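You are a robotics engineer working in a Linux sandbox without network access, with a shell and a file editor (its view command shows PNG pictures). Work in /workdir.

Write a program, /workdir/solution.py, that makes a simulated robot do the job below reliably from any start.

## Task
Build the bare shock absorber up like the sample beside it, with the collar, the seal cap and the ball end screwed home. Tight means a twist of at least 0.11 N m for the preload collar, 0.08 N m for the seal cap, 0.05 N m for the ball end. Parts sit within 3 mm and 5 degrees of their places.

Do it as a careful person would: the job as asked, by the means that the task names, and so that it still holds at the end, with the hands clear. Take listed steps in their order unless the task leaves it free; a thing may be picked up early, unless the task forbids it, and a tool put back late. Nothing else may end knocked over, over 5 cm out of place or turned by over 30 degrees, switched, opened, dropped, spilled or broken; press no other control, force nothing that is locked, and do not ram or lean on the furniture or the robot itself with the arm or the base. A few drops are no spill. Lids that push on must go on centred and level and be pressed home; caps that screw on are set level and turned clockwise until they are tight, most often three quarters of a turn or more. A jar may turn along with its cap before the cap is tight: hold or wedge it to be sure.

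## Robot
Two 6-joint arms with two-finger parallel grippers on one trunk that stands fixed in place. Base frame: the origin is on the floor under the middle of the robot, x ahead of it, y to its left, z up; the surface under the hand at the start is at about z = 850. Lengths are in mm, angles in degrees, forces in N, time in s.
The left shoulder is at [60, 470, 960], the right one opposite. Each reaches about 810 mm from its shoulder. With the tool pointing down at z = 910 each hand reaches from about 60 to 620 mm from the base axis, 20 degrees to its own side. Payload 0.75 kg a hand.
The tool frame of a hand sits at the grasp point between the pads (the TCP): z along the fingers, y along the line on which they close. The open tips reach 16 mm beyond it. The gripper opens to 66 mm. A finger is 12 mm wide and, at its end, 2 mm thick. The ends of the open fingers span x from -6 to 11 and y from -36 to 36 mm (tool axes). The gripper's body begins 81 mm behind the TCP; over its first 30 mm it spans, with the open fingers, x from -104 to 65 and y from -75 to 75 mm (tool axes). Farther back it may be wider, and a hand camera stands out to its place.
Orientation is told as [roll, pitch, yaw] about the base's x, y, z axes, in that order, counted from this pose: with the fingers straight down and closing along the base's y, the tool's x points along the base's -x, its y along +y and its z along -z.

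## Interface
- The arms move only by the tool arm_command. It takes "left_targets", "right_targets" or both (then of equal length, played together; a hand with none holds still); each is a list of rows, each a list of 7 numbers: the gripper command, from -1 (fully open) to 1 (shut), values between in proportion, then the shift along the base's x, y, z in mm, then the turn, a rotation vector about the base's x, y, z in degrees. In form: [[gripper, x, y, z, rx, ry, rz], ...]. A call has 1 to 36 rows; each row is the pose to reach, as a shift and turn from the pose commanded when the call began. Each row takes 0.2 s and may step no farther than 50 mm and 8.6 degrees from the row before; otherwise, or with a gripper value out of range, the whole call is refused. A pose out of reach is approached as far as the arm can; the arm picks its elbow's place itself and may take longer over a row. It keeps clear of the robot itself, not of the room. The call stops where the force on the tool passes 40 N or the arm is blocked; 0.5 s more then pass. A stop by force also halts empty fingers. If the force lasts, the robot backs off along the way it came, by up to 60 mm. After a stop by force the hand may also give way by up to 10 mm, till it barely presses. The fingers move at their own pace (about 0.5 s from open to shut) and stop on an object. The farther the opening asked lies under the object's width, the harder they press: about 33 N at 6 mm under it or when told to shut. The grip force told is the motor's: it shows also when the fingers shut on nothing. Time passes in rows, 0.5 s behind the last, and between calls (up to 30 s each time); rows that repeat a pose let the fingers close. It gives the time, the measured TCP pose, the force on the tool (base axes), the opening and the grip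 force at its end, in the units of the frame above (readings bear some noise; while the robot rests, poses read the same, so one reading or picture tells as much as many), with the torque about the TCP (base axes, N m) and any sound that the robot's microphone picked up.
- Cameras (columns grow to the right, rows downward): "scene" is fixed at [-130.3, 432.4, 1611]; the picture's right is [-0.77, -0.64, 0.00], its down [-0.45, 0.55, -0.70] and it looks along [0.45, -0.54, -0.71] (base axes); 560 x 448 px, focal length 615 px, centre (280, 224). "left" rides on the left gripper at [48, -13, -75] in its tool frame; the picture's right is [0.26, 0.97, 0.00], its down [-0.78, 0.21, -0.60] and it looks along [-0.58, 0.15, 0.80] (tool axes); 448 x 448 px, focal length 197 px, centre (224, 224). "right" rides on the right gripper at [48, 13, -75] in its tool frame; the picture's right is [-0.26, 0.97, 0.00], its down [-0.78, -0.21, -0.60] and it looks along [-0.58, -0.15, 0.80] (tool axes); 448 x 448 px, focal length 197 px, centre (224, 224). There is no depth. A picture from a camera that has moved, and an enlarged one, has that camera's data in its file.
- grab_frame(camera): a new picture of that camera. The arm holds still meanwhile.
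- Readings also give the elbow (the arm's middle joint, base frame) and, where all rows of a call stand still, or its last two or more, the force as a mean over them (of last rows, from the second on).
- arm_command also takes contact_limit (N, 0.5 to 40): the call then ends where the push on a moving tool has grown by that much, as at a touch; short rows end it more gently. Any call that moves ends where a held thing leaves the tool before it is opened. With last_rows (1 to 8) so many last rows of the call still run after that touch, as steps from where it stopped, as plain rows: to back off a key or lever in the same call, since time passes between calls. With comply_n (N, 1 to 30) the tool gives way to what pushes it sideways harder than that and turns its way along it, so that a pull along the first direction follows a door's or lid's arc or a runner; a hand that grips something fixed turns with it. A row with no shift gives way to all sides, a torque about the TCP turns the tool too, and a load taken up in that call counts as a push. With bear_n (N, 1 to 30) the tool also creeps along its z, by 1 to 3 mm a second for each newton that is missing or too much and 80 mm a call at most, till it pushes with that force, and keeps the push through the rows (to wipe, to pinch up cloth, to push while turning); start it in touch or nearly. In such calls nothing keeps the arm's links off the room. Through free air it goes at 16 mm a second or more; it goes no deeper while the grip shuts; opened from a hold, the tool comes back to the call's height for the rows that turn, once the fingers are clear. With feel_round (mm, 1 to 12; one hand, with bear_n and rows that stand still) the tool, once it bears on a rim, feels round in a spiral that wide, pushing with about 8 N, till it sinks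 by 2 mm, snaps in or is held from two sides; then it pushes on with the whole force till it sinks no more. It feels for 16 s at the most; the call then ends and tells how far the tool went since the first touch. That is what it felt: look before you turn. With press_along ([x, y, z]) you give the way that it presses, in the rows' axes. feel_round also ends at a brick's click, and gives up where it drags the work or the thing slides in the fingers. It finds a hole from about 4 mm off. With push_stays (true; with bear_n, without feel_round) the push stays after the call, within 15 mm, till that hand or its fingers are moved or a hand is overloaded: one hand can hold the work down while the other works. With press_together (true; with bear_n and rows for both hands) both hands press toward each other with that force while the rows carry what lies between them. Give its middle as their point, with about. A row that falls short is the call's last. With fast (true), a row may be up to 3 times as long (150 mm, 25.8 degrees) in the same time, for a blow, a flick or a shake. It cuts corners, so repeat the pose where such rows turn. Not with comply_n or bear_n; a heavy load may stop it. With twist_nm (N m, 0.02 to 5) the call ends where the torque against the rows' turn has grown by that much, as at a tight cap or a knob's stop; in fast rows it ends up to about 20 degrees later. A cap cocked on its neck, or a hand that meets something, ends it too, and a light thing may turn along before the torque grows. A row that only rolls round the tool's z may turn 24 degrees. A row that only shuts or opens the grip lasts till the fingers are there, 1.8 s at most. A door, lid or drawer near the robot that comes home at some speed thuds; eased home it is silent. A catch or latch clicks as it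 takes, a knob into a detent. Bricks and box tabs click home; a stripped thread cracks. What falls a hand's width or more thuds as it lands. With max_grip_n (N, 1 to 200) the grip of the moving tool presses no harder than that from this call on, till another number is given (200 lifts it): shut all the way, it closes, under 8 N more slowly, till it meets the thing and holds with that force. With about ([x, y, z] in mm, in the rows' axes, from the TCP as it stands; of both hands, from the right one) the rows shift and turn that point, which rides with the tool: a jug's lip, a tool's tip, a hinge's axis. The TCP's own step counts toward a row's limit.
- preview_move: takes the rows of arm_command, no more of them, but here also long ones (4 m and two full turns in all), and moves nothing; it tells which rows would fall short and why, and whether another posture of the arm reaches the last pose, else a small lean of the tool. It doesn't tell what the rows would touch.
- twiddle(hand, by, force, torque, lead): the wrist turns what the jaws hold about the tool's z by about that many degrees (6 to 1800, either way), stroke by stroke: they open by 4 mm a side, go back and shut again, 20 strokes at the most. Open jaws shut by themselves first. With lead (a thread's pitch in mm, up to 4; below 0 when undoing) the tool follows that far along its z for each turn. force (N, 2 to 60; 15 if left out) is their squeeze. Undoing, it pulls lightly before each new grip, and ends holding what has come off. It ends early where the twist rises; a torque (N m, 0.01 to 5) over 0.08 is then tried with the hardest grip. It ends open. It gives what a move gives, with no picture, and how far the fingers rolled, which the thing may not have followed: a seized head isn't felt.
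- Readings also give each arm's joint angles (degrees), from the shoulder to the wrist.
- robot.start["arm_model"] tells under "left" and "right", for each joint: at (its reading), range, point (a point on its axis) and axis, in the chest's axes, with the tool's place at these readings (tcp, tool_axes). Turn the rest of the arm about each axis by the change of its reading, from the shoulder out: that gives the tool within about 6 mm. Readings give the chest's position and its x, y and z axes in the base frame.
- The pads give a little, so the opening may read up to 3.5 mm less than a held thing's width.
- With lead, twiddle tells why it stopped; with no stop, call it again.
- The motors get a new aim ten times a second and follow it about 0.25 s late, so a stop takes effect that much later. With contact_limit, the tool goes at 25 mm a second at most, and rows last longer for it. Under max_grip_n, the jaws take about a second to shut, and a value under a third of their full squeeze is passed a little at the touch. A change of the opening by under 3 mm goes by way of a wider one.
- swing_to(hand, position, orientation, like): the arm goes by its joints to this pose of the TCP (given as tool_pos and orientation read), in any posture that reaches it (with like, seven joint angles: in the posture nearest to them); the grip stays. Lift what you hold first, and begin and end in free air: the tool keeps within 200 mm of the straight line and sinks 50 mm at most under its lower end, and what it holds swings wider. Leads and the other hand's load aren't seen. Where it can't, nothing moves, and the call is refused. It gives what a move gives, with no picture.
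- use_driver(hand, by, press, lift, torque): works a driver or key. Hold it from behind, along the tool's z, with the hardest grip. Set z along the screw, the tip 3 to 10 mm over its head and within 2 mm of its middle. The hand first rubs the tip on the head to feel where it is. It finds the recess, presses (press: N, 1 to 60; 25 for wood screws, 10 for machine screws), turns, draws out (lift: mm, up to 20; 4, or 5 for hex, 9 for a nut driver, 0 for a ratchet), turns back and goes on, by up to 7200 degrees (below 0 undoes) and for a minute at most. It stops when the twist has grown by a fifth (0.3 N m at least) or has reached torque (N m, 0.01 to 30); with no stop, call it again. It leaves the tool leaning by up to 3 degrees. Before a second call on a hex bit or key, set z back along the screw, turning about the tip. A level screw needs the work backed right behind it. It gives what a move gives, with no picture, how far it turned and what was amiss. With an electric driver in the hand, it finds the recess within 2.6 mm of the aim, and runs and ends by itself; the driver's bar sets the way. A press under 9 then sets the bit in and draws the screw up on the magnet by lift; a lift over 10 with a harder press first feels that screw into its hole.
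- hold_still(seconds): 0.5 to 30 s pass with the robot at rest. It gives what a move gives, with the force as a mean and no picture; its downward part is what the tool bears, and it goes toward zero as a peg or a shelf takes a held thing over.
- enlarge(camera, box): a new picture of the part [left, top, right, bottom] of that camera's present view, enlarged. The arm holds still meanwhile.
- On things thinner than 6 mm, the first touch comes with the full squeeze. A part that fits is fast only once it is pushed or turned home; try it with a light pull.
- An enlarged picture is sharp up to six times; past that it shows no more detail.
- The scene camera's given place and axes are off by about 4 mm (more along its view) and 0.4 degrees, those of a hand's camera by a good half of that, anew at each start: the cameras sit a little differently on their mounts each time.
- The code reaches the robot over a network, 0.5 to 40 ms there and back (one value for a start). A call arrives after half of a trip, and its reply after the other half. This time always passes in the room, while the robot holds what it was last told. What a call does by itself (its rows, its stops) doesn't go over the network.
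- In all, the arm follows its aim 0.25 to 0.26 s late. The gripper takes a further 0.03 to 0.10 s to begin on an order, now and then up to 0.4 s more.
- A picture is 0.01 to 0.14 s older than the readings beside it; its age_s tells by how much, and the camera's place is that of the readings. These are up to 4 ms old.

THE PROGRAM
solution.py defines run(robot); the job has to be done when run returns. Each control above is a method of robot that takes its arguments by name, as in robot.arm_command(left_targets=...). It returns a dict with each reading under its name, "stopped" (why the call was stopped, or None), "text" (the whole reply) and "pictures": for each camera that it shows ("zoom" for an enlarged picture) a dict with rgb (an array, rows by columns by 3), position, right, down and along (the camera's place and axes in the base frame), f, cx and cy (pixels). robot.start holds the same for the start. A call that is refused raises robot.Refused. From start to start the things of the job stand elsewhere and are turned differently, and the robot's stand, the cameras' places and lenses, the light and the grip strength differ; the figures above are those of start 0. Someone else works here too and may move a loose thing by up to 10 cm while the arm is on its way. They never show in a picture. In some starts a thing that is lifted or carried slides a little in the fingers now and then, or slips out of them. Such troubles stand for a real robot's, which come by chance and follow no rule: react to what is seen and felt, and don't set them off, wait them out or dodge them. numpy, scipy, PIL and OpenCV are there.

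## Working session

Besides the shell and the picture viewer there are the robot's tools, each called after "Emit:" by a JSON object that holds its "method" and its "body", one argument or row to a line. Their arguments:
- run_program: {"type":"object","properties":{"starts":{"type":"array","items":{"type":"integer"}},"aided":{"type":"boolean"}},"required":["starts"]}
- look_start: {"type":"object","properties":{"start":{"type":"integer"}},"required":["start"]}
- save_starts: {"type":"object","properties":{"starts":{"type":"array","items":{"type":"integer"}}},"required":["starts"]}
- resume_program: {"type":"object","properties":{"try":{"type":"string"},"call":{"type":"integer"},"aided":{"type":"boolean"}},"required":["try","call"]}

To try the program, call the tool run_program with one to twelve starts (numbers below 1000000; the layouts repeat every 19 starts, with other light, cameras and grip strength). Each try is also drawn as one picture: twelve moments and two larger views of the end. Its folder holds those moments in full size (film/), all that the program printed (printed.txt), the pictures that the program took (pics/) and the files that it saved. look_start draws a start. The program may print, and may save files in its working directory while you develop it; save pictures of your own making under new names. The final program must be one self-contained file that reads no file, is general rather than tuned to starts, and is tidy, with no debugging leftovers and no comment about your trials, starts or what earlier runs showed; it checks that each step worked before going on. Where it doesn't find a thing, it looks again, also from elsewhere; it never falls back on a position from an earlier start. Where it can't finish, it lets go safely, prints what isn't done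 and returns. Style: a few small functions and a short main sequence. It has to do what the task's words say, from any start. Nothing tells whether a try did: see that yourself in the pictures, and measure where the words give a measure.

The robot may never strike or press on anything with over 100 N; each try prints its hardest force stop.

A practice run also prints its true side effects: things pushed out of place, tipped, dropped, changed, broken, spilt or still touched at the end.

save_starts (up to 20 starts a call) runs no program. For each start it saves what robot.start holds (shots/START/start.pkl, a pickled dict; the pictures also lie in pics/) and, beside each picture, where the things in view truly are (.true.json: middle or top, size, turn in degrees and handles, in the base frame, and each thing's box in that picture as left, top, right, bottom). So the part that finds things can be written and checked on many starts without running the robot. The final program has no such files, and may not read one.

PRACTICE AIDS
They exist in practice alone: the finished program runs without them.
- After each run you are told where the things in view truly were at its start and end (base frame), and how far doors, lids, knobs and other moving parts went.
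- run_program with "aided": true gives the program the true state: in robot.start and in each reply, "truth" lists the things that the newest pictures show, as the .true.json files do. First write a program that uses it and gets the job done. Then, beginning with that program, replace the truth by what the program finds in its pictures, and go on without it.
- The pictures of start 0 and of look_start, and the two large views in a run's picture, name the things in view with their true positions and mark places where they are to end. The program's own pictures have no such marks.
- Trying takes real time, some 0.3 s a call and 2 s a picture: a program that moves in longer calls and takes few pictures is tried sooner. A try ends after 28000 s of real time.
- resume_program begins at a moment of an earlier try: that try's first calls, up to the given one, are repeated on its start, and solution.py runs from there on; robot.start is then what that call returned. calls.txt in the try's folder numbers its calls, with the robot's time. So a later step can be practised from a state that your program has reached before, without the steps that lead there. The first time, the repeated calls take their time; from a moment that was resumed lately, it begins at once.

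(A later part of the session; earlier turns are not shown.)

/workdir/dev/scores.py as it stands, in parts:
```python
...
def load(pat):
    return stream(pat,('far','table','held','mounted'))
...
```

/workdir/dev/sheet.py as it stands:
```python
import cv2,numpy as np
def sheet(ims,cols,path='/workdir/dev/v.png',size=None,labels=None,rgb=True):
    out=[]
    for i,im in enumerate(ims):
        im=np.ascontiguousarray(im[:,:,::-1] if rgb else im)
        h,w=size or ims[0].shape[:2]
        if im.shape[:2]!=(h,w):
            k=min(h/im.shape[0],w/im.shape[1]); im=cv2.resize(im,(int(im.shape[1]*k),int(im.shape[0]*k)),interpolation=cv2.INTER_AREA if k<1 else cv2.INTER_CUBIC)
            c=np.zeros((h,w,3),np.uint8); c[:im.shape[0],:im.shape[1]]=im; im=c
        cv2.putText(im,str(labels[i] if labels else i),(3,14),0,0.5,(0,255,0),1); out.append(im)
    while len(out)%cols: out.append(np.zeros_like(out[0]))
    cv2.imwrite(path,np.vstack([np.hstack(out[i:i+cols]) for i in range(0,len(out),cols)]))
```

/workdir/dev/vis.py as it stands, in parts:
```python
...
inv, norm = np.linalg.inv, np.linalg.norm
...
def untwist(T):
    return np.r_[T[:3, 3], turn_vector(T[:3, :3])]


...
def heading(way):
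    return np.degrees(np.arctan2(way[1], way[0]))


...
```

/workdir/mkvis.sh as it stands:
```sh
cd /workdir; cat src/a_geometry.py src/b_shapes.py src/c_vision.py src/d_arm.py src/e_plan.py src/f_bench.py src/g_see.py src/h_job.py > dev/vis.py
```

Emit:
{"method": "run_program", "body": {
  "starts": [4020,4021,4022,4023,4024,4025,4026,4027],
  "aided": true
}}

```text
start 4020: the program ran to its end; ended at 1127 s after 792 calls; force stops 0; side effects: none; picture: runs/037_start4020/film.png
truly, at the start (base frame, mm): bump stop middle [303.0, 253.0, 855.0], turned 172.0 degrees; spacer ring middle [251.0, 158.0, 854.0], turned 179.0 degrees; shock spring middle [362.0, -180.0, 882.0], turned 79.0 degrees; spring cup middle [299.0, 329.0, 856.0], turned 99.0 degrees; preload collar middle [407.0, -21.0, 854.0], turned 8.0 degrees; seal cap middle [401.0, 125.0, 856.0], turned -112.0 degrees; ball end middle [241.0, 25.0, 864.0], turned -127.0 degrees; steering wheel middle [516.0, 206.0, 1002.0], turned to 0.0 degrees (shut 0.0, open 35.0); truing lever middle [575.0, -47.0, 1005.0], turned to -0.0 degrees (shut 0.0, open 28.0); steering trim knob middle [557.0, 218.0, 1043.0], turned to -0.0 degrees (shut -90.0, open 90.0); transmitter power switch middle [557.0, 267.0, 1042.0], slid to 0.0 (shut 0.0, open 8.0); radio transmitter middle [560.0, 232.0, 966.0], turned -90.0 degrees; yellow-ringed spare front wheel middle [510.0, 100.0, 867.0], turned -90.0 degrees; truer arbor middle [583.0, -70.0, 920.0], turned to -0.0 degrees (shut 0.0, open 360.0); tyre truer middle [600.0, -70.0, 910.0], turned -90.0 degrees; sanding block middle [540.0, -265.0, 865.0], turned 0.0 degrees
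truly, at the end (base frame, mm): bump stop middle [325.0, 30.0, 947.0], turned 159.0 degrees; spacer ring middle [325.0, 30.0, 897.0], turned -92.0 degrees; shock spring middle [325.0, 30.0, 933.0], turned -103.0 degrees; spring cup middle [325.0, 30.0, 968.0], turned 66.0 degrees; preload collar middle [325.0, 30.0, 888.0], turned 128.0 degrees; seal cap middle [325.0, 30.0, 936.0], turned -47.0 degrees; ball end middle [325.0, 30.0, 988.0], turned 134.0 degrees; transmitter power switch middle [557.0, 267.0, 1042.0], slid to 0.0 (shut 0.0, open 8.0); steering wheel middle [516.0, 206.0, 1002.0], turned to 0.0 degrees (shut 0.0, open 35.0); steering trim knob middle [557.0, 218.0, 1043.0], turned to -0.0 degrees (shut -90.0, open 90.0); throttle trigger middle [560.0, 259.0, 951.0], turned to -0.0 degrees (shut 0.0, open 24.0); radio transmitter middle [560.0, 232.0, 966.0], turned -90.0 degrees; red charging lead middle [573.0, 435.0, 853.0]; black charging lead middle [576.0, 442.0, 854.0]; sanding block middle [540.0, -265.0, 865.0], turned 0.0 degrees
truly, parts that move: steering wheel turns from 0 (shut) to 35 (open) degrees: 0 at the start, 0 to 0 on the way, 0 at the end; truing lever turns from 0 (shut) to 28 (open) degrees: -0 at the start, -0 to -0 on the way, -0 at the end; steering trim knob turns from -90 (shut) to 90 (open) degrees: -0 at the start, -0 to -0 on the way, -0 at the end; transmitter power switch slides from 0 (shut) to 8 (open) mm: 0 at the start, 0 to 0 on the way, 0 at the end; truer arbor turns from 0 (shut) to 360 (open) degrees: -0 at the start, -0 to -0 on the way, -0 at the end; throttle trigger turns from 0 (shut) to 24 (open) degrees: -0 at the start, -0 to -0 on the way, -0 at the end; truer switch slides from 0 (shut) to 12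 (open) mm: 0 at the start, 0 to 0 on the way, 0 at the end
The preload collar is screwed home with 0.27 N m.
DROP seal cap 60 [400.0, 125.0, 856.0] tilt 0 at 362
Trying again: the seal cap does not show between the fingers.
The seal cap is screwed home with 0.26 N m.
DROP bump stop 60 [305.0, 253.0, 855.0] tilt 0 at 665
Trying again: the bump stop does not show between the fingers.
Trying again: the bump stop does not go down.
The ball end is screwed home with 0.16 N m.
The shock absorber is built.

start 4021: the program ran to its end; ended at 1009 s after 695 calls; force stops 0; side effects: none; picture: runs/037_start4021/film.png
truly, at the start (base frame, mm): bump stop middle [388.0, 15.0, 855.0], turned -39.0 degrees; spacer ring middle [469.0, 303.0, 854.0], turned 25.0 degrees; shock spring middle [453.0, -90.0, 882.0], turned 52.0 degrees; spring cup middle [359.0, 334.0, 856.0], turned 140.0 degrees; preload collar middle [447.0, 1.0, 854.0], turned 136.0 degrees; seal cap middle [528.0, 294.0, 856.0], turned -134.0 degrees; ball end middle [460.0, 60.0, 864.0], turned -178.0 degrees; steering wheel middle [616.0, 306.0, 1002.0], turned to 0.0 degrees (shut 0.0, open 35.0); yellow-ringed spare front wheel middle [610.0, 200.0, 867.0], turned -90.0 degrees; truing lever middle [676.0, 53.0, 1005.0], turned to -0.0 degrees (shut 0.0, open 28.0); steering trim knob middle [657.0, 318.0, 1043.0], turned to -0.0 degrees (shut -90.0, open 90.0)
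truly, at the end (base frame, mm): bump stop middle [425.0, 130.0, 947.0], turned -31.0 degrees; spacer ring middle [425.0, 130.0, 897.0], turned 20.0 degrees; shock spring middle [425.0, 130.0, 933.0], turned 79.0 degrees; spring cup middle [425.0, 130.0, 968.0], turned 118.0 degrees; preload collar middle [425.0, 130.0, 888.0], turned 145.0 degrees; seal cap middle [425.0, 130.0, 936.0], turned 6.0 degrees; ball end middle [425.0, 130.0, 988.0], turned 161.0 degrees; steering wheel middle [616.0, 306.0, 1002.0], turned to 0.0 degrees (shut 0.0, open 35.0); steering trim knob middle [657.0, 318.0, 1043.0], turned to -0.0 degrees (shut -90.0, open 90.0)
truly, parts that move: steering wheel turns from 0 (shut) to 35 (open) degrees: 0 at the start, 0 to 0 on the way, 0 at the end; truing lever turns from 0 (shut) to 28 (open) degrees: -0 at the start, -0 to -0 on the way, -0 at the end; steering trim knob turns from -90 (shut) to 90 (open) degrees: -0 at the start, -0 to -0 on the way, -0 at the end; truer arbor turns from 0 (shut) to 360 (open) degrees: -0 at the start, -0 to -0 on the way, -0 at the end; truer switch slides from 0 (shut) to 12 (open) mm: 0 at the start, 0 to 0 on the way, 0 at the end; transmitter power switch slides from 0 (shut) to 8 (open) mm: 0 at the start, 0 to 0 on the way, 0 at the end; throttle trigger turns from 0 (shut) to 24 (open) degrees: -0 at the start, -0 to -0 on the way, -0 at the end; pack C connector turns from 0 (shut) to 40 (open) degrees: -0 at the start, -0 to -0 on the way, -0 at the end
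The preload collar is screwed home with 0.23 N m.
Trying again: the spacer ring does not show under the hand.
The seal cap is screwed home with 0.18 N m.
DROP bump stop 60 [388.0, 16.0, 855.0] tilt 0 at 557
Trying again: the bump stop does not show between the fingers.
The ball end is screwed home with 0.14 N m.
The shock absorber is built.

start 4022: the program ran to its end; ended at 774 s after 436 calls; force stops 0; side effects: sh bump on the floor; picture: runs/037_start4022/film.png
truly, at the start (base frame, mm): bump stop middle [344.0, 183.0, 855.0], turned -78.0 degrees; spacer ring middle [551.0, 25.0, 854.0], turned -159.0 degrees; shock spring middle [414.0, -116.0, 882.0], turned 151.0 degrees; spring cup middle [420.0, 421.0, 856.0], turned 11.0 degrees; preload collar middle [545.0, 120.0, 854.0], turned 49.0 degrees; seal cap middle [390.0, 299.0, 856.0], turned -150.0 degrees; ball end middle [341.0, 143.0, 864.0], turned 174.0 degrees; steering wheel middle [616.0, 306.0, 1002.0], turned to 0.0 degrees (shut 0.0, open 35.0); steering trim knob middle [657.0, 318.0, 1043.0], turned to -0.0 degrees (shut -90.0, open 90.0); transmitter power switch middle [657.0, 367.0, 1042.0], slid to 0.0 (shut 0.0, open 8.0); radio transmitter middle [660.0, 332.0, 966.0], turned -90.0 degrees; yellow-ringed spare front wheel middle [610.0, 200.0, 867.0], turned -90.0 degrees; truing lever middle [676.0, 53.0, 1005.0], turned to -0.0 degrees (shut 0.0, open 28.0); truer switch middle [644.0, 104.0, 890.0], slid to 0.0 (shut 0.0, open 12.0)
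truly, at the end (base frame, mm): spacer ring middle [425.0, 130.0, 897.0], turned -49.0 degrees; shock spring middle [414.0, -116.0, 882.0], turned 151.0 degrees; spring cup middle [420.0, 421.0, 856.0], turned 11.0 degrees; preload collar middle [425.0, 130.0, 889.0], turned 170.0 degrees; seal cap middle [425.0, 130.0, 936.0], turned -96.0 degrees; ball end middle [341.0, 143.0, 864.0], turned 174.0 degrees; steering wheel middle [616.0, 306.0, 1002.0], turned to 0.0 degrees (shut 0.0, open 35.0); transmitter power switch middle [657.0, 367.0, 1042.0], slid to 0.0 (shut 0.0, open 8.0); steering trim knob middle [657.0, 318.0, 1043.0], turned to -0.0 degrees (shut -90.0, open 90.0)
truly, parts that move: steering wheel turns from 0 (shut) to 35 (open) degrees: 0 at the start, 0 to 0 on the way, 0 at the end; steering trim knob turns from -90 (shut) to 90 (open) degrees: -0 at the start, -0 to -0 on the way, -0 at the end; transmitter power switch slides from 0 (shut) to 8 (open) mm: 0 at the start, 0 to 0 on the way, 0 at the end; truing lever turns from 0 (shut) to 28 (open) degrees: -0 at the start, -0 to -0 on the way, -0 at the end; truer switch slides from 0 (shut) to 12 (open) mm: 0 at the start, 0 to 0 on the way, 0 at the end; truer arbor turns from 0 (shut) to 360 (open) degrees: -0 at the start, -0 to -0 on the way, -0 at the end; pack C connector turns from 0 (shut) to 40 (open) degrees: -0 at the start, -0 to -0 on the way, -0 at the end
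The preload collar is screwed home with 0.28 N m.
The seal cap is screwed home with 0.20 N m.
DROP bump stop 60 [-756.0, 814.0, 6.0] tilt 90 at 555
Trying again: the bump stop does not show between the fingers.
Stopped: the bump stop could not be put on. Not done: bump stop, shock spring, spring cup, ball end.

start 4023: the program ran to its end; ended at 311 s after 96 calls; force stops 0; side effects: none; picture: runs/037_start4023/film.png
truly, at the start (base frame, mm): bump stop middle [320.0, 44.0, 855.0], turned 24.0 degrees; spacer ring middle [366.0, 216.0, 854.0], turned 7.0 degrees; shock spring middle [347.0, -110.0, 882.0], turned -43.0 degrees; spring cup middle [325.0, 133.0, 856.0], turned -15.0 degrees; preload collar middle [443.0, 49.0, 854.0], turned 83.0 degrees; seal cap middle [498.0, 244.0, 856.0], turned -156.0 degrees; ball end middle [427.0, -81.0, 864.0], turned -175.0 degrees; steering wheel middle [566.0, 156.0, 1002.0], turned to 0.0 degrees (shut 0.0, open 35.0); steering trim knob middle [607.0, 168.0, 1043.0], turned to -0.0 degrees (shut -90.0, open 90.0); transmitter power switch middle [607.0, 217.0, 1042.0], slid to 0.0 (shut 0.0, open 8.0); truing lever middle [626.0, -97.0, 1005.0], turned to -0.0 degrees (shut 0.0, open 28.0); radio transmitter middle [610.0, 182.0, 966.0], turned -90.0 degrees; yellow-ringed spare front wheel middle [560.0, 50.0, 867.0], turned -90.0 degrees; truer switch middle [594.0, -46.0, 890.0], slid to 0.0 (shut 0.0, open 12.0); truer arbor middle [633.0, -120.0, 920.0], turned to -0.0 degrees (shut 0.0, open 360.0)
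truly, at the end (base frame, mm): bump stop middle [320.0, 44.0, 855.0], turned 24.0 degrees; spacer ring middle [366.0, 216.0, 854.0], turned 7.0 degrees; shock spring middle [347.0, -110.0, 882.0], turned -43.0 degrees; spring cup middle [325.0, 133.0, 856.0], turned -15.0 degrees; preload collar middle [377.0, -19.0, 929.0], turned -171.0 degrees; seal cap middle [498.0, 244.0, 856.0], turned -156.0 degrees; ball end middle [427.0, -81.0, 864.0], turned -175.0 degrees; battery pack middle [556.0, 603.0, 869.0], turned -90.0 degrees; transmitter power switch middle [607.0, 217.0, 1042.0], slid to 0.0 (shut 0.0, open 8.0)
truly, parts that move: steering wheel turns from 0 (shut) to 35 (open) degrees: 0 at the start, 0 to 0 on the way, 0 at the end; steering trim knob turns from -90 (shut) to 90 (open) degrees: -0 at the start, -0 to -0 on the way, -0 at the end; transmitter power switch slides from 0 (shut) to 8 (open) mm: 0 at the start, 0 to 0 on the way, 0 at the end; truing lever turns from 0 (shut) to 28 (open) degrees: -0 at the start, -0 to -0 on the way, -0 at the end; truer switch slides from 0 (shut) to 12 (open) mm: 0 at the start, 0 to 0 on the way, 0 at the end; truer arbor turns from 0 (shut) to 360 (open) degrees: -0 at the start, -0 to -0 on the way, -0 at the end; throttle trigger turns from 0 (shut) to 24 (open) degrees: -0 at the start, -0 to -0 on the way, -0 at the end; pack D connector turns from 0 (shut) to 40 (open) degrees: -0 at the start, -0 to -0 on the way, -0 at the end
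Trying again: stopped in row 27 (left hand): the held thing left the tool; the commanded pose is now the measured one.
Stopped: the preload collar could not be put on. Not done: preload collar, spacer ring, seal cap, bump stop, shock spring, spring cup, ball end.

start 4024: the program ran to its end; ended at 1091 s after 769 calls; force stops 0; side effects: none; picture: runs/037_start4024/film.png
truly, at the start (base frame, mm): bump stop middle [298.0, -103.0, 855.0], turned 63.0 degrees; spacer ring middle [251.0, -198.0, 854.0], turned 88.0 degrees; shock spring middle [397.0, -178.0, 882.0], turned -12.0 degrees; spring cup middle [390.0, -250.0, 856.0], turned 83.0 degrees; preload collar middle [385.0, -333.0, 854.0], turned 157.0 degrees; seal cap middle [327.0, -352.0, 856.0], turned 68.0 degrees; ball end middle [252.0, -325.0, 864.0], turned -86.0 degrees; pack C connector middle [506.0, 339.0, 879.0], turned to -0.0 degrees (shut 0.0, open 40.0); battery pack middle [507.0, 353.0, 869.0], turned -90.0 degrees; truing lever middle [575.0, -347.0, 1005.0], turned to -0.0 degrees (shut 0.0, open 28.0); hex driver middle [439.0, 717.0, 859.0], turned 1.0 degrees; pliers handle middle [239.0, 742.0, 858.0], turned to 0.0 degrees (shut 0.0, open 32.0); steering wheel middle [515.0, -94.0, 1002.0], turned to 0.0 degrees (shut 0.0, open 35.0); pliers middle [246.0, 773.0, 857.0], turned -153.0 degrees; pack D connector middle [606.0, 339.0, 879.0], turned to -0.0 degrees (shut 0.0, open 40.0); steering trim knob middle [557.0, -82.0, 1043.0], turned to -0.0 degrees (shut -90.0, open 90.0)
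truly, at the end (base frame, mm): bump stop middle [325.0, -270.0, 947.0], turned 53.0 degrees; spacer ring middle [325.0, -270.0, 897.0], turned -3.0 degrees; shock spring middle [325.0, -270.0, 933.0], turned -103.0 degrees; spring cup middle [325.0, -270.0, 968.0], turned -131.0 degrees; preload collar middle [325.0, -270.0, 888.0], turned 46.0 degrees; seal cap middle [325.0, -270.0, 936.0], turned -151.0 degrees; ball end middle [325.0, -270.0, 988.0], turned 140.0 degrees; truing lever middle [575.0, -347.0, 1005.0], turned to -0.0 degrees (shut 0.0, open 28.0); pack C connector middle [506.0, 339.0, 879.0], turned to -0.0 degrees (shut 0.0, open 40.0); battery pack middle [507.0, 353.0, 869.0], turned -90.0 degrees; truer arbor middle [583.0, -370.0, 920.0], turned to -0.0 degrees (shut 0.0, open 360.0); sanding block middle [540.0, -565.0, 865.0], turned 0.0 degrees; hex driver middle [439.0, 717.0, 859.0], turned 1.0 degrees; pliers handle middle [239.0, 742.0, 858.0], turned to 0.0 degrees (shut 0.0, open 32.0); pliers middle [246.0, 773.0, 857.0], turned -153.0 degrees; tyre truer middle [600.0, -370.0, 910.0], turned -90.0 degrees
truly, parts that move: pack C connector turns from 0 (shut) to 40 (open) degrees: -0 at the start, -0 to -0 on the way, -0 at the end; truing lever turns from 0 (shut) to 28 (open) degrees: -0 at the start, -0 to -0 on the way, -0 at the end; pliers handle turns from 0 (shut) to 32 (open) degrees: 0 at the start, 0 to 0 on the way, 0 at the end; steering wheel turns from 0 (shut) to 35 (open) degrees: 0 at the start, 0 to 0 on the way, 0 at the end; pack D connector turns from 0 (shut) to 40 (open) degrees: -0 at the start, -0 to -0 on the way, -0 at the end; steering trim knob turns from -90 (shut) to 90 (open) degrees: -0 at the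 start, -0 to -0 on the way, -0 at the end; truer arbor turns from 0 (shut) to 360 (open) degrees: -0 at the start, -0 to -0 on the way, -0 at the end; truer switch slides from 0 (shut) to 12 (open) mm: 0 at the start, 0 to 0 on the way, 0 at the end
The preload collar is screwed home with 0.30 N m.
The seal cap is screwed home with 0.20 N m.
DROP bump stop 160 [299.0, -104.0, 855.0] tilt 0 at 502
Trying again: the bump stop does not show between the fingers.
Trying again: the right camera does not show the stand.
Trying again: the right camera does not show the stand.
Trying again: the spring cup does not show under the hand.
Trying again: the right camera does not show the stand.
DROP ball end 160 [251.0, -326.0, 864.0] tilt 0 at 808
Trying again: the ball end does not show between the fingers.
The ball end is screwed home with 0.12 N m.
The shock absorber is built.

start 4025: the program ran to its end; ended at 1644 s after 1044 calls; force stops 0; side effects: none; picture: runs/037_start4025/film.png
truly, at the start (base frame, mm): bump stop middle [290.0, 71.0, 855.0], turned 8.0 degrees; spacer ring middle [425.0, 304.0, 854.0], turned -8.0 degrees; shock spring middle [360.0, -146.0, 882.0], turned 12.0 degrees; spring cup middle [493.0, -44.0, 856.0], turned 166.0 degrees; preload collar middle [444.0, -99.0, 854.0], turned 136.0 degrees; seal cap middle [455.0, 99.0, 856.0], turned -82.0 degrees; ball end middle [317.0, -214.0, 864.0], turned -86.0 degrees; steering wheel middle [566.0, 156.0, 1002.0], turned to 0.0 degrees (shut 0.0, open 35.0); steering trim knob middle [607.0, 168.0, 1043.0], turned to -0.0 degrees (shut -90.0, open 90.0); truing lever middle [625.0, -97.0, 1005.0], turned to -0.0 degrees (shut 0.0, open 28.0); transmitter power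 switch middle [607.0, 217.0, 1042.0], slid to 0.0 (shut 0.0, open 8.0); yellow-ringed spare front wheel middle [560.0, 50.0, 867.0], turned -90.0 degrees; radio transmitter middle [610.0, 182.0, 966.0], turned -90.0 degrees; truer arbor middle [633.0, -120.0, 920.0], turned to -0.0 degrees (shut 0.0, open 360.0); truer switch middle [594.0, -46.0, 890.0], slid to 0.0 (shut 0.0, open 12.0); sanding block middle [590.0, -315.0, 865.0], turned 0.0 degrees
truly, at the end (base frame, mm): bump stop middle [375.0, -20.0, 947.0], turned 17.0 degrees; spacer ring middle [375.0, -20.0, 897.0], turned -23.0 degrees; shock spring middle [375.0, -20.0, 933.0], turned 15.0 degrees; spring cup middle [375.0, -20.0, 968.0], turned 114.0 degrees; preload collar middle [375.0, -20.0, 888.0], turned 105.0 degrees; seal cap middle [375.0, -20.0, 936.0], turned -22.0 degrees; ball end middle [375.0, -20.0, 988.0], turned 157.0 degrees; pack C connector middle [556.0, 589.0, 879.0], turned to -0.0 degrees (shut 0.0, open 40.0); battery pack middle [557.0, 603.0, 869.0], turned -90.0 degrees; transmitter power switch middle [607.0, 217.0, 1042.0], slid to 0.0 (shut 0.0, open 8.0)
truly, parts that move: steering wheel turns from 0 (shut) to 35 (open) degrees: 0 at the start, 0 to 0 on the way, 0 at the end; steering trim knob turns from -90 (shut) to 90 (open) degrees: -0 at the start, -0 to -0 on the way, -0 at the end; truing lever turns from 0 (shut) to 28 (open) degrees: -0 at the start, -0 to -0 on the way, -0 at the end; transmitter power switch slides from 0 (shut) to 8 (open) mm: 0 at the start, 0 to 0 on the way, 0 at the end; truer arbor turns from 0 (shut) to 360 (open) degrees: -0 at the start, -0 to -0 on the way, -0 at the end; truer switch slides from 0 (shut) to 12 (open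) mm: 0 at the start, 0 to 0 on the way, 0 at the end; pack C connector turns from 0 (shut) to 40 (open) degrees: -0 at the start, -0 to -0 on the way, -0 at the end; throttle trigger turns from 0 (shut) to 24 (open) degrees: -0 at the start, -0 to -0 on the way, -0 at the end
The preload collar is screwed home with 0.33 N m.
DROP seal cap 160 [458.0, 96.0, 856.0] tilt 0 at 402
Trying again: the seal cap does not show between the fingers.
The seal cap is screwed home with 0.14 N m.
Trying again: the right camera does not show the stand.
DROP ball end 160 [320.0, -213.0, 864.0] tilt 0 at 924
Trying again: the ball end does not show between the fingers.
The ball end is screwed home with 0.14 N m.
The shock absorber is built.

start 4026: the program ran to its end; ended at 1199 s after 820 calls; force stops 0; side effects: none; picture: runs/037_start4026/film.png
truly, at the start (base frame, mm): bump stop middle [301.0, -17.0, 855.0], turned 10.0 degrees; spacer ring middle [319.0, 224.0, 854.0], turned 50.0 degrees; shock spring middle [449.0, -94.0, 882.0], turned 95.0 degrees; spring cup middle [306.0, 326.0, 856.0], turned -15.0 degrees; preload collar middle [397.0, -159.0, 854.0], turned -66.0 degrees; seal cap middle [476.0, 92.0, 856.0], turned -174.0 degrees; ball end middle [296.0, -135.0, 864.0], turned -165.0 degrees; pack C connector middle [556.0, 589.0, 879.0], turned to -0.0 degrees (shut 0.0, open 40.0); charging lead plug middle [565.0, 477.0, 853.0], turned 0.0 degrees; battery pack middle [556.0, 603.0, 869.0], turned -90.0 degrees; transmitter power switch middle [607.0, 217.0, 1042.0], slid to 0.0 (shut 0.0, open 8.0); red charging lead middle [623.0, 385.0, 853.0]; black charging lead middle [626.0, 392.0, 854.0]; truing lever middle [626.0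, -97.0, 1005.0], turned to -0.0 degrees (shut 0.0, open 28.0); pack D connector middle [656.0, 589.0, 879.0], turned to -0.0 degrees (shut 0.0, open 40.0); sanding block middle [590.0, -315.0, 865.0], turned 0.0 degrees
truly, at the end (base frame, mm): bump stop middle [375.0, -20.0, 947.0], turned -172.0 degrees; spacer ring middle [375.0, -19.0, 897.0], turned 39.0 degrees; shock spring middle [375.0, -19.0, 933.0], turned -139.0 degrees; spring cup middle [375.0, -20.0, 968.0], turned -49.0 degrees; preload collar middle [375.0, -20.0, 888.0], turned -68.0 degrees; seal cap middle [375.0, -20.0, 936.0], turned -136.0 degrees; ball end middle [375.0, -20.0, 988.0], turned 115.0 degrees; pack C connector middle [556.0, 589.0, 879.0], turned to -0.0 degrees (shut 0.0, open 40.0); charging lead plug middle [565.0, 477.0, 853.0], turned 0.0 degrees; battery pack middle [556.0, 603.0, 869.0], turned -90.0 degrees; transmitter power switch middle [607.0, 217.0, 1042.0], slid to 0.0 (shut 0.0, open 8.0)
truly, parts that move: pack C connector turns from 0 (shut) to 40 (open) degrees: -0 at the start, -0 to -0 on the way, -0 at the end; transmitter power switch slides from 0 (shut) to 8 (open) mm: 0 at the start, 0 to 0 on the way, 0 at the end; truing lever turns from 0 (shut) to 28 (open) degrees: -0 at the start, -0 to -0 on the way, -0 at the end; pack D connector turns from 0 (shut) to 40 (open) degrees: -0 at the start, -0 to -0 on the way, -0 at the end; truer arbor turns from 0 (shut) to 360 (open) degrees: -0 at the start, -0 to -0 on the way, -0 at the end; truer switch slides from 0 (shut) to 12 (open) mm: 0 at the start, 0 to 0 on the way, 0 at the end; steering wheel turns from 0 (shut) to 35 (open) degrees: 0 at the start, 0 to 0 on the way, 0 at the end; steering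 trim knob turns from -90 (shut) to 90 (open) degrees: -0 at the start, -0 to -0 on the way, -0 at the end
The preload collar is screwed home with 0.20 N m.
The seal cap is screwed home with 0.17 N m.
DROP ball end 25 [296.0, -135.0, 864.0] tilt 0 at 790
Trying again: the ball end does not show between the fingers.
The ball end is screwed home with 0.11 N m.
The shock absorber is built.

start 4027: the program ran to its end; ended at 1279 s after 811 calls; force stops 0; side effects: none; picture: runs/037_start4027/film.png
truly, at the start (base frame, mm): bump stop middle [459.0, 240.0, 855.0], turned -88.0 degrees; spacer ring middle [310.0, 289.0, 854.0], turned -135.0 degrees; shock spring middle [428.0, -94.0, 882.0], turned -179.0 degrees; spring cup middle [501.0, 126.0, 856.0], turned 90.0 degrees; preload collar middle [480.0, -56.0, 854.0], turned -84.0 degrees; seal cap middle [349.0, 350.0, 856.0], turned 126.0 degrees; ball end middle [330.0, 28.0, 864.0], turned 68.0 degrees; steering wheel middle [566.0, 306.0, 1002.0], turned to 0.0 degrees (shut 0.0, open 35.0); truing lever middle [626.0, 53.0, 1005.0], turned to -0.0 degrees (shut 0.0, open 28.0); yellow-ringed spare front wheel middle [560.0, 200.0, 867.0], turned -90.0 degrees; steering trim knob middle [607.0, 318.0, 1043.0], turned to -0.0 degrees (shut -90.0, open 90.0); truer arbor middle [633.0, 30.0, 920.0], turned to -0.0 degrees (shut 0.0, open 360.0); sanding block middle [590.0, -165.0, 865.0], turned 0.0 degrees; transmitter power switch middle [607.0, 367.0, 1042.0], slid to 0.0 (shut 0.0, open 8.0); radio transmitter middle [610.0, 332.0, 966.0], turned -90.0 degrees
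truly, at the end (base frame, mm): bump stop middle [375.0, 130.0, 947.0], turned -4.0 degrees; spacer ring middle [375.0, 130.0, 897.0], turned 174.0 degrees; shock spring middle [375.0, 129.0, 933.0], turned -152.0 degrees; spring cup middle [375.0, 130.0, 968.0], turned -174.0 degrees; preload collar middle [375.0, 130.0, 888.0], turned 157.0 degrees; seal cap middle [375.0, 130.0, 936.0], turned 96.0 degrees; ball end middle [375.0, 130.0, 988.0], turned -24.0 degrees; steering wheel middle [566.0, 306.0, 1002.0], turned to 0.0 degrees (shut 0.0, open 35.0); radio transmitter middle [610.0, 332.0, 966.0], turned -90.0 degrees
truly, parts that move: steering wheel turns from 0 (shut) to 35 (open) degrees: 0 at the start, 0 to 0 on the way, 0 at the end; truing lever turns from 0 (shut) to 28 (open) degrees: -0 at the start, -0 to -0 on the way, -0 at the end; steering trim knob turns from -90 (shut) to 90 (open) degrees: -0 at the start, -0 to -0 on the way, -0 at the end; truer arbor turns from 0 (shut) to 360 (open) degrees: -0 at the start, -0 to -0 on the way, -0 at the end; transmitter power switch slides from 0 (shut) to 8 (open) mm: 0 at the start, 0 to 0 on the way, 0 at the end; truer switch slides from 0 (shut) to 12 (open) mm: 0 at the start, 0 to 0 on the way, 0 at the end; throttle trigger turns from 0 (shut) to 24 (open) degrees: -0 at the start, -0 to -0 on the way, -0 at the end
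Trying again: the preload collar does not show under the hand.
The preload collar is screwed home with 0.26 N m.
The seal cap is screwed home with 0.18 N m.
DROP bump stop 60 [460.0, 238.0, 855.0] tilt 0 at 569
Trying again: the bump stop does not show between the fingers.
DROP ball end 60 [331.0, 26.0, 864.0] tilt 0 at 904
Trying again: the ball end does not show between the fingers.
The ball end is screwed home with 0.10 N m.
The shock absorber is built.
```

```bash
cd /workdir; grep -n -B3 -A22 "left the tool" runs/037_start4023/log.txt | cut -c1-250 | head -70; echo ======; grep -n -B8 -A1 "TROUBLE in sight_stand" runs/037_start4024/log.txt runs/037_start4025/log.txt | cut -c14-230 | head -70
```

```text
62-  94.4   open 0 l tips [64.65 67.12  5.46] tilt 7.7 F [ 4. -4.  1.] w 28.0 g 8.8
63-  95.3   open 0 l tips [64.11 67.67  5.58] tilt 7.8 F [-0. -0. -0.] w 27.2 g 32.0
64-  95.3 PUT ON preload collar call 48
65: 101.2    call 49 arm_command stopped: stopped in row 27 (left hand): the held thing left the tool; the commanded pose is now the measured one ['stopped in row 27 (left hand): the held thing left the tool; the commanded pose is now the measured on
66: 101.2 TROUBLE in play : stopped in row 27 (left hand): the held thing left the tool; the commanded pose is now the measured one
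67: 101.2 TROUBLE in move : stopped in row 27 (left hand): the held thing left the tool; the commanded pose is now the measured one
68: 101.2 TROUBLE in put_on : stopped in row 27 (left hand): the held thing left the tool; the commanded pose is now the measured one
69- 102.1   open 0 l tips [  3.27  -0.53 180.1 ] tilt 15.8 F [ 5. -8.  5.] w 0.0 g 26.0 part [  2.12   1.06 173.96]
70- 102.1 INSPECT preload collar
71- 111.2   open 66 r tips [-57.75   0.95 173.16] tilt 0.3 F [ -7. -12.  -5.] w 66.0 g 0.0
72- 111.2  [22] stand share 0.66 off [-0.3  -0.28 -0.07 -0.02 -0.05 -0.11] doubt [4.  4.  4.  0.8 0.8 0.8]
73- 111.2  [23] mounted preload collar share 0.21 off [ 0.11  0.06  4.21 -0.01  0.14 -0.  ] doubt [0.2 0.2 2.  0.5 0.5 0.1]
74- 111.2     like 0.31 colour 0.27 NO [372.6  -31.05 889.91] spin 0 true [377.0, -19.0, 929.0] yaw -171.0 tilt 24 age 0
75- 111.2 GAP preload collar None true [377.0, -19.0, 929.0] yaw -171.0 tilt 24 age 0
76- 115.3 SCAN right [ 383. -291.  850.]
77- 115.3    likely preload collar [(1.07, [472.0, -423.0]), (1.07, [478.0, -417.0])]
78- 131.4 SCAN left [382. 299. 850.]
79- 145.4 SCAN left [302.   9. 850.]
80- 145.4    likely preload collar [(0.63, [414.0, -40.0])]
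81- 145.4    likely preload collar [(0.64, [417.0, -46.0]), (0.65, [420.0, -45.0])]
82- 165.1 SCAN right [ 303. -171.  850.]
83- 165.1    likely preload collar [(0.73, [361.0, -104.0])]
84- 165.1    likely preload collar [(0.52, [346.0, -114.0]), (0.53, [336.0, -112.0])]
85- 182.7 SCAN left [302. 189. 850.]
86- 197.6 SCAN right [ 303. -351.  850.]
87- 197.6    likely preload collar [(0.93, [375.0, -434.0]), (1.08, [418.0, -435.0])]
88- 197.6    likely preload collar [(0.69, [390.0, -437.0]), (0.7, [395.0, -429.0])]
89- 209.9 SCAN left [301. 369. 850.]
90- 220.6 SCAN left [472.   9. 850.]
======
t4024/log.txt-445- 577.5   settled [-0.61 -0.05 -0.08]
t4024/log.txt-446- 579.6   open 0 r tips [-25.22 165.34   1.32] tilt 16.3 F [2. 4. 1.] w 13.0 g 9.5
t4024/log.txt-447- 580.5   open 0 r tips [-24.93 165.9    0.87] tilt 16.1 F [4. 8. 0.] w 12.5 g 29.7
t4024/log.txt-448- 580.5 PUT ON bump stop call 411
t4024/log.txt-449- 583.7  [67] stand share 0.43 off [-2.73 -2.21  1.14  0.85 -0.93  0.03] doubt [4.  4.  4.  0.8 0.8 0.8]
t4024/log.txt-450- 583.7  [68] stand share 0.45 off [-3.68 -2.57  1.27  1.02 -1.34  0.06] doubt [10. 10. 10.  2.  2.  2.]
t4024/log.txt-451- 583.7  [69] stand share 0.46 off [-3.69 -2.59  1.25  1.03 -1.35  0.07] doubt [18.  18.  18.   3.6  3.6  3.6]
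t4024/log.txt-452- 583.7  [70] stand share 0.45 off [-3.69 -2.58  1.29  1.03 -1.35  0.06] doubt [28.  28.  28.   5.6  5.6  5.6]
t4024/log.txt:453: 583.7 TROUBLE in sight_stand : the right camera does not show the stand
t4024/log.txt-454- 583.7 TROUBLE in put_on : the right camera does not show the stand
t4024/log.txt-455- 587.0   open 0 r tips [ -2.55  -1.32 175.3 ] tilt 16.0 F [4. 4. 1.] w 12.5 g 30.0 part [ -2.72  -1.8  173.28]
t4024/log.txt-456- 587.0 PUT ON bump stop call 414
t4024/log.txt-457- 588.4  [71] stand share 0.46 off [-2.43 -2.16  0.83  0.89 -0.86  0.07] doubt [4.  4.  4.  0.8 0.8 0.8]
t4024/log.txt-458- 588.4  [72] stand share 0.47 off [-3.46 -2.67  1.09  1.13 -1.3   0.12] doubt [10. 10. 10.  2.  2.  2.]
t4024/log.txt-459- 588.4  [73] stand share 0.47 off [-3.52 -2.7   1.07  1.15 -1.32  0.12] doubt [18.  18.  18.   3.6  3.6  3.6]
t4024/log.txt-460- 588.4  [74] stand share 0.47 off [-3.47 -2.65  1.09  1.13 -1.3   0.11] doubt [28.  28.  28.   5.6  5.6  5.6]
t4024/log.txt:461: 588.4 TROUBLE in sight_stand : the right camera does not show the stand
t4024/log.txt-462- 588.4 TROUBLE in put_on : the right camera does not show the stand

t4024/log.txt-588- 751.2   settled [-0.8  -0.82 -0.47]
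t4024/log.txt-589- 753.2   open 0 r tips [ 76.49 -44.21   4.51] tilt 7.5 F [5. 2. 2.] w 27.5 g 4.6
t4024/log.txt-590- 754.1   open 0 r tips [ 76.49 -44.21   4.51] tilt 7.5 F [5. 2. 0.] w 26.5 g 30.1
t4024/log.txt-591- 754.1 PUT ON spring cup call 514
t4024/log.txt-592- 761.1  [102] stand share 0.49 off [-0.19  0.42  1.51 -0.16  0.06  0.03] doubt [4.  4.  4.  0.8 0.8 0.8]
t4024/log.txt-593- 761.1  [103] stand share 0.49 off [-0.01  0.67  1.68 -0.27  0.14  0.02] doubt [10. 10. 10.  2.  2.  2.]
t4024/log.txt-594- 761.1  [104] stand share 0.48 off [ 0.    0.73  1.61 -0.3   0.14  0.03] doubt [18.  18.  18.   3.6  3.6  3.6]
t4024/log.txt-595- 761.1  [105] stand share 0.48 off [ 0.01  0.75  1.64 -0.31  0.15  0.03] doubt [28.  28.  28.   5.6  5.6  5.6]
t4024/log.txt:596: 761.1 TROUBLE in sight_stand : the right camera does not show the stand
t4024/log.txt-597- 761.1 TROUBLE in put_on : the right camera does not show the stand

t4025/log.txt-574- 864.8   settled [0.02 0.21 0.89]
t4025/log.txt-575- 866.9   open 0 r tips [116.69 -24.61   2.72] tilt 15.8 F [4. 4. 2.] w 26.9 g 7.5
t4025/log.txt-576- 867.9   open 0 r tips [116.69 -24.61   2.72] tilt 15.8 F [3. 4. 3.] w 26.4 g 26.2
t4025/log.txt-577- 867.9 PUT ON spring cup call 603
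t4025/log.txt-578- 871.2  [89] stand share 0.46 off [-0.57 -0.01  0.82 -0.1  -0.49 -0.19] doubt [4.  4.  4.  0.8 0.8 0.8]
t4025/log.txt-579- 871.2  [90] stand share 0.47 off [-1.18  0.11  0.77 -0.16 -0.76 -0.19] doubt [10. 10. 10.  2.  2.  2.]
t4025/log.txt-580- 871.2  [91] stand share 0.47 off [-1.29  0.14  0.73 -0.17 -0.81 -0.19] doubt [18.  18.  18.   3.6  3.6  3.6]
t4025/log.txt-581- 871.2  [92] stand share 0.47 off [-1.33  0.12  0.76 -0.16 -0.83 -0.19] doubt [28.  28.  28.   5.6  5.6  5.6]
t4025/log.txt:582: 871.2 TROUBLE in sight_stand : the right camera does not show the stand
t4025/log.txt-583- 871.2 TROUBLE in put_on : the right camera does not show the stand
```

```bash
cd /workdir/dev; cat > /tmp/s.py <<'E'
import sys; sys.path.insert(0,'/workdir/dev')
from sheet import sheet; import cv2
fs=['4024/t067','4024/t102','4025/t089','4023/t022']
ims=[cv2.imread(f'/workdir/runs/037_start{f}.jpg') for f in fs]
sheet(ims,4,size=(448,448),labels=fs,rgb=False)
E
python /tmp/s.py; cd ../runs; for r in 024 031 037; do cat ${r}_start*/log.txt | grep " stand share" | awk '{print $5}' | sort -n | awk '{a[NR]=$1} END{print NR, a[1], a[int(NR*.01)+1], a[int(NR*.03)], a[int(NR*.1)], a[int(NR*.5)]}'; done; grep -c "does not show the stand" 0{27,32}_start*/printed.txt | grep -v ":0"; sed -n '462,480p' 037_start4024/log.txt | cut -c1-200
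```

```text
304 0.55 0.55 0.58 0.72 0.84
21 0.72 0.72  0.73 0.84
218 0.43 0.45 0.46 0.66 0.82
 588.4 TROUBLE in put_on : the right camera does not show the stand
 591.3   open 0 r tips [ -0.13  -0.87 175.26] tilt 15.8 F [-4. -3. -2.] w 12.5 g 29.6 part [ -0.3   -1.35 173.24]
 591.3 PUT DOWN bump stop
 598.6   settled [-0.22  0.42  0.93]
 599.5   settled [0.23 0.6  0.44]
 601.5   open 26 r tips [ -44.07 -125.85    1.66] tilt 16.1 F [3. 1. 0.] w 26.5 g 0.2 part [ -44.45 -126.2    -0.36]
 601.5 TAKE bump stop call 422
 601.5 GRASP bump stop right yaw 20 lean -0 direct True lies False tilt 90
 606.2   open 66 r tips [ -72.93 -125.51  200.06] tilt 0.3 F [4. 2. 4.] w 65.8 g 0.0
 606.2 SCAN right [ 285. -396.  850.]
 606.2    likely spring cup [(0.84, [195.0, -439.0]), (0.87, [195.0, -406.0])]
 606.2    likely ball end [(0.32, [258.0, -324.0]), (0.4, [258.0, -324.0])]
 606.2  [75] far ball end share 0.89 off [  0.61  -0.11  -0.03  -0.16  -0.1  173.73] doubt [ 2.   2.   0.4  0.2  0.2 10. ]
 606.2     like 0.91 colour 0.92 ok [ 257.58 -323.64  849.97] spin -86 true [252.0, -325.0, 864.0] yaw -86.0 tilt 0 age 0
 606.2    likely bump stop [(0.31, [285.0, -396.0])]
 606.2  [76] far bump stop share 0.47 off [ 0.89  1.06 -0.07  0.01 -0.04  0.  ] doubt [2.  2.  0.4 0.2 0.2 0.1]
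 606.2     like 0.74 colour 0.96 ok [ 285.47 -395.2   849.93] spin 0 true [280.0, -396.0, 855.0] yaw 9.0 tilt 0 age 0
 606.2 GRASP bump stop right yaw 20 lean -0 direct True lies False tilt 90
 616.2  [77] table bump stop share 0.75 off [ 0.01 -1.54 -0.68  0.04 -0.01  0.  ] doubt [3.  3.  1.5 0.2 0.2 0.1]
```

View /workdir/dev/v.png

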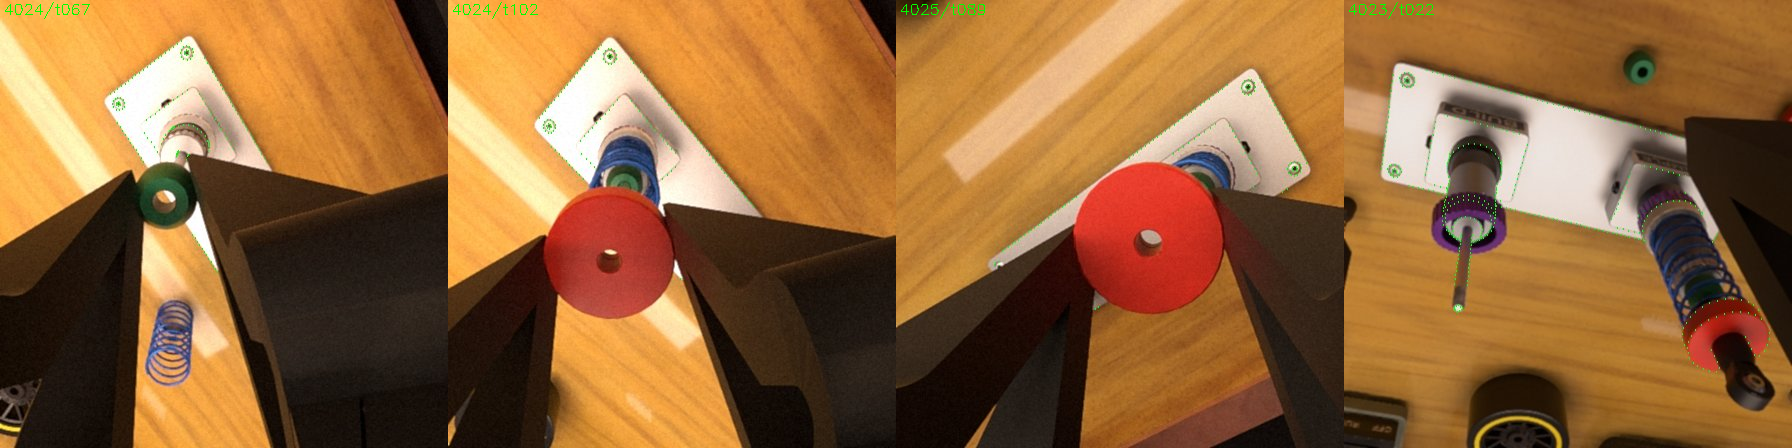

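```bash
cd /workdir; bash mkvis.sh; cd dev; cat > yawshare.py <<'E'
from vis import *; import pickle,glob,collections
rows=collections.defaultdict(list)
for f in sorted(glob.glob('/workdir/runs/02[2-9]_start*/t*.pkl')+glob.glob('/workdir/runs/03[01]_start*/t*.pkl')):
    d=pickle.load(open(f,'rb'))
    if d['tag']!='stand' or not d.get('held') or d['doubt'][0]>4: continue
    yaw=heading(-d['tool'][:3,0]); off=untwist(inv(d['guesses'][0])@d['T'])
    rows[d['side'],int(np.round(yaw/20)*20)].append((d['share'],norm(off[:2])))
for k in sorted(rows):
    A=np.array(rows[k]); print(k,len(A),'share',np.percentile(A[:,0],[0,50]).round(2),'off',np.percentile(A[:,1],[50,100]).round(1))
E
python yawshare.py; grep -A3 "PUT ON" ../runs/037_start4024/log.txt ../runs/037_start4025/log.txt | grep -E "PUT ON|stand share" | cut -c14-150
```

```text
('left', -180) 3 share [0.55 0.58] off [0.2 0.3]
('left', -160) 15 share [0.55 0.59] off [0.3 1.2]
('left', -140) 2 share [0.88 0.9 ] off [0.4 0.6]
('left', -120) 1 share [0.89 0.89] off [0.7 0.7]
('left', -100) 1 share [0.8 0.8] off [0.6 0.6]
('left', -60) 126 share [0.7  0.84] off [0.4 1.2]
('left', -40) 109 share [0.71 0.84] off [0.4 1.1]
('left', -20) 5 share [0.79 0.87] off [0.3 0.5]
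('left', 0) 3 share [0.91 0.95] off [1.7 1.9]
('left', 20) 3 share [0.84 0.85] off [1.  1.3]
('left', 160) 2 share [0.52 0.7 ] off [0.4 0.6]
('left', 180) 4 share [0.7  0.84] off [0.5 0.7]
('right', -180) 1 share [0.77 0.77] off [0.5 0.5]
('right', -160) 1 share [0.76 0.76] off [0.3 0.3]
('right', -140) 1 share [0.88 0.88] off [0.5 0.5]
('right', -60) 3 share [0.59 0.72] off [0.6 1.3]
('right', -40) 5 share [0.76 0.83] off [0.5 1.1]
('right', 0) 2 share [0.73 0.81] off [0.3 0.4]
('right', 20) 1 share [0.93 0.93] off [0.6 0.6]
('right', 40) 36 share [0.56 0.86] off [0.4 0.9]
('right', 60) 33 share [0.69 0.83] off [0.3 0.7]
('right', 160) 4 share [0.61 0.88] off [0.4 0.6]
tart4024/log.txt:  77.6 PUT ON preload collar call 37
tart4024/log.txt-  83.5  [17] stand share 0.55 off [-0.16 -0.18  1.23  0.21 -0.05  0.06] doubt [4.  4.  4.  0.8 0.8 0.8]
tart4024/log.txt: 267.1 PUT ON spacer ring call 194
tart4024/log.txt- 272.3  [31] stand share 0.51 off [-0.03 -0.02  0.56  0.03  0.07  0.15] doubt [4.  4.  4.  0.8 0.8 0.8]
tart4024/log.txt: 310.2 PUT ON seal cap call 224
tart4024/log.txt- 317.0  [42] stand share 0.72 off [-0.31 -0.04 -0.76 -0.14  0.11  0.23] doubt [4.  4.  4.  0.8 0.8 0.8]
tart4024/log.txt: 502.3 PUT ON bump stop call 374
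tart4024/log.txt- 504.5  [55] stand share 0.82 off [-0.07  0.25  0.31  0.07  0.1   0.07] doubt [4.  4.  4.  0.8 0.8 0.8]
tart4024/log.txt: 580.5 PUT ON bump stop call 411
tart4024/log.txt- 583.7  [67] stand share 0.43 off [-2.73 -2.21  1.14  0.85 -0.93  0.03] doubt [4.  4.  4.  0.8 0.8 0.8]
tart4024/log.txt- 583.7  [68] stand share 0.45 off [-3.68 -2.57  1.27  1.02 -1.34  0.06] doubt [10. 10. 10.  2.  2.  2.]
tart4024/log.txt- 583.7  [69] stand share 0.46 off [-3.69 -2.59  1.25  1.03 -1.35  0.07] doubt [18.  18.  18.   3.6  3.6  3.6]
tart4024/log.txt: 587.0 PUT ON bump stop call 414
tart4024/log.txt- 588.4  [71] stand share 0.46 off [-2.43 -2.16  0.83  0.89 -0.86  0.07] doubt [4.  4.  4.  0.8 0.8 0.8]
tart4024/log.txt- 588.4  [72] stand share 0.47 off [-3.46 -2.67  1.09  1.13 -1.3   0.12] doubt [10. 10. 10.  2.  2.  2.]
tart4024/log.txt- 588.4  [73] stand share 0.47 off [-3.52 -2.7   1.07  1.15 -1.32  0.12] doubt [18.  18.  18.   3.6  3.6  3.6]
tart4024/log.txt: 622.7 PUT ON bump stop call 435
tart4024/log.txt- 626.1  [78] stand share 0.72 off [-0.25  0.28  0.57  0.13  0.07  0.11] doubt [4.  4.  4.  0.8 0.8 0.8]
tart4024/log.txt: 668.9 PUT ON shock spring call 465
tart4024/log.txt- 674.2  [88] stand share 0.81 off [ 0.04  0.69 -0.11  0.01  0.04  0.13] doubt [4.  4.  4.  0.8 0.8 0.8]
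tart4024/log.txt: 754.1 PUT ON spring cup call 514
tart4024/log.txt- 761.1  [102] stand share 0.49 off [-0.19  0.42  1.51 -0.16  0.06  0.03] doubt [4.  4.  4.  0.8 0.8 0.8]
tart4024/log.txt- 761.1  [103] stand share 0.49 off [-0.01  0.67  1.68 -0.27  0.14  0.02] doubt [10. 10. 10.  2.  2.  2.]
tart4024/log.txt- 761.1  [104] stand share 0.48 off [ 0.    0.73  1.61 -0.3   0.14  0.03] doubt [18.  18.  18.   3.6  3.6  3.6]
tart4024/log.txt: 764.3 PUT ON spring cup call 517
tart4024/log.txt- 765.7  [106] stand share 0.50 off [ 0.12  0.43  1.51 -0.31  0.12 -0.  ] doubt [4.  4.  4.  0.8 0.8 0.8]
tart4024/log.txt: 808.1 PUT ON ball end call 549
tart4024/log.txt- 810.6  [115] stand share 0.83 off [ 0.12  0.21  0.68  0.06 -0.01  0.01] doubt [4.  4.  4.  0.8 0.8 0.8]
tart4024/log.txt: 848.7 PUT ON ball end call 575
tart4024/log.txt- 851.9  [123] stand share 0.81 off [ 0.44  0.34  0.19 -0.07 -0.02  0.12] doubt [4.  4.  4.  0.8 0.8 0.8]
tart4025/log.txt: 120.0 PUT ON preload collar call 54
tart4025/log.txt- 123.2  [22] stand share 0.86 off [-0.39 -0.02  0.08 -0.04 -0.07  0.15] doubt [4.  4.  4.  0.8 0.8 0.8]
tart4025/log.txt: 327.2 PUT ON spacer ring call 236
tart4025/log.txt- 331.2  [34] stand share 0.91 off [ 0.76 -0.14  0.28 -0.01 -0.08  0.03] doubt [4.  4.  4.  0.8 0.8 0.8]
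tart4025/log.txt: 401.5 PUT ON seal cap call 291
tart4025/log.txt- 405.5  [43] stand share 0.93 off [ 0.31  0.08  0.2   0.07 -0.09 -0.04] doubt [4.  4.  4.  0.8 0.8 0.8]
tart4025/log.txt: 524.3 PUT ON seal cap call 340
tart4025/log.txt- 529.1  [56] stand share 0.94 off [ 0.17 -0.05  0.01 -0.05 -0.02  0.06] doubt [4.  4.  4.  0.8 0.8 0.8]
tart4025/log.txt: 759.7 PUT ON bump stop call 532
tart4025/log.txt- 762.5  [68] stand share 0.80 off [ 0.06  0.09  0.45  0.06 -0.05  0.12] doubt [4.  4.  4.  0.8 0.8 0.8]
tart4025/log.txt: 806.0 PUT ON shock spring call 564
tart4025/log.txt- 808.8  [78] stand share 0.79 off [ 0.15  0.39  0.5   0.07 -0.08  0.16] doubt [4.  4.  4.  0.8 0.8 0.8]
tart4025/log.txt: 867.9 PUT ON spring cup call 603
tart4025/log.txt- 871.2  [89] stand share 0.46 off [-0.57 -0.01  0.82 -0.1  -0.49 -0.19] doubt [4.  4.  4.  0.8 0.8 0.8]
tart4025/log.txt- 871.2  [90] stand share 0.47 off [-1.18  0.11  0.77 -0.16 -0.76 -0.19] doubt [10. 10. 10.  2.  2.  2.]
tart4025/log.txt- 871.2  [91] stand share 0.47 off [-1.29  0.14  0.73 -0.17 -0.81 -0.19] doubt [18.  18.  18.   3.6  3.6  3.6]
tart4025/log.txt: 874.2 PUT ON spring cup call 606
tart4025/log.txt- 875.6  [93] stand share 0.53 off [-0.83 -0.11  1.07 -0.16 -0.53 -0.13] doubt [4.  4.  4.  0.8 0.8 0.8]
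tart4025/log.txt: 923.5 PUT ON ball end call 643
tart4025/log.txt- 925.9  [102] stand share 0.82 off [-0.2   0.04  0.14 -0.06 -0.02  0.06] doubt [4.  4.  4.  0.8 0.8 0.8]
tart4025/log.txt:1122.0 PUT ON ball end call 693
tart4025/log.txt-1125.4  [117] stand share 0.80 off [-0.   -0.03  0.49  0.05 -0.01 -0.03] doubt [4.  4.  4.  0.8 0.8 0.8]
```

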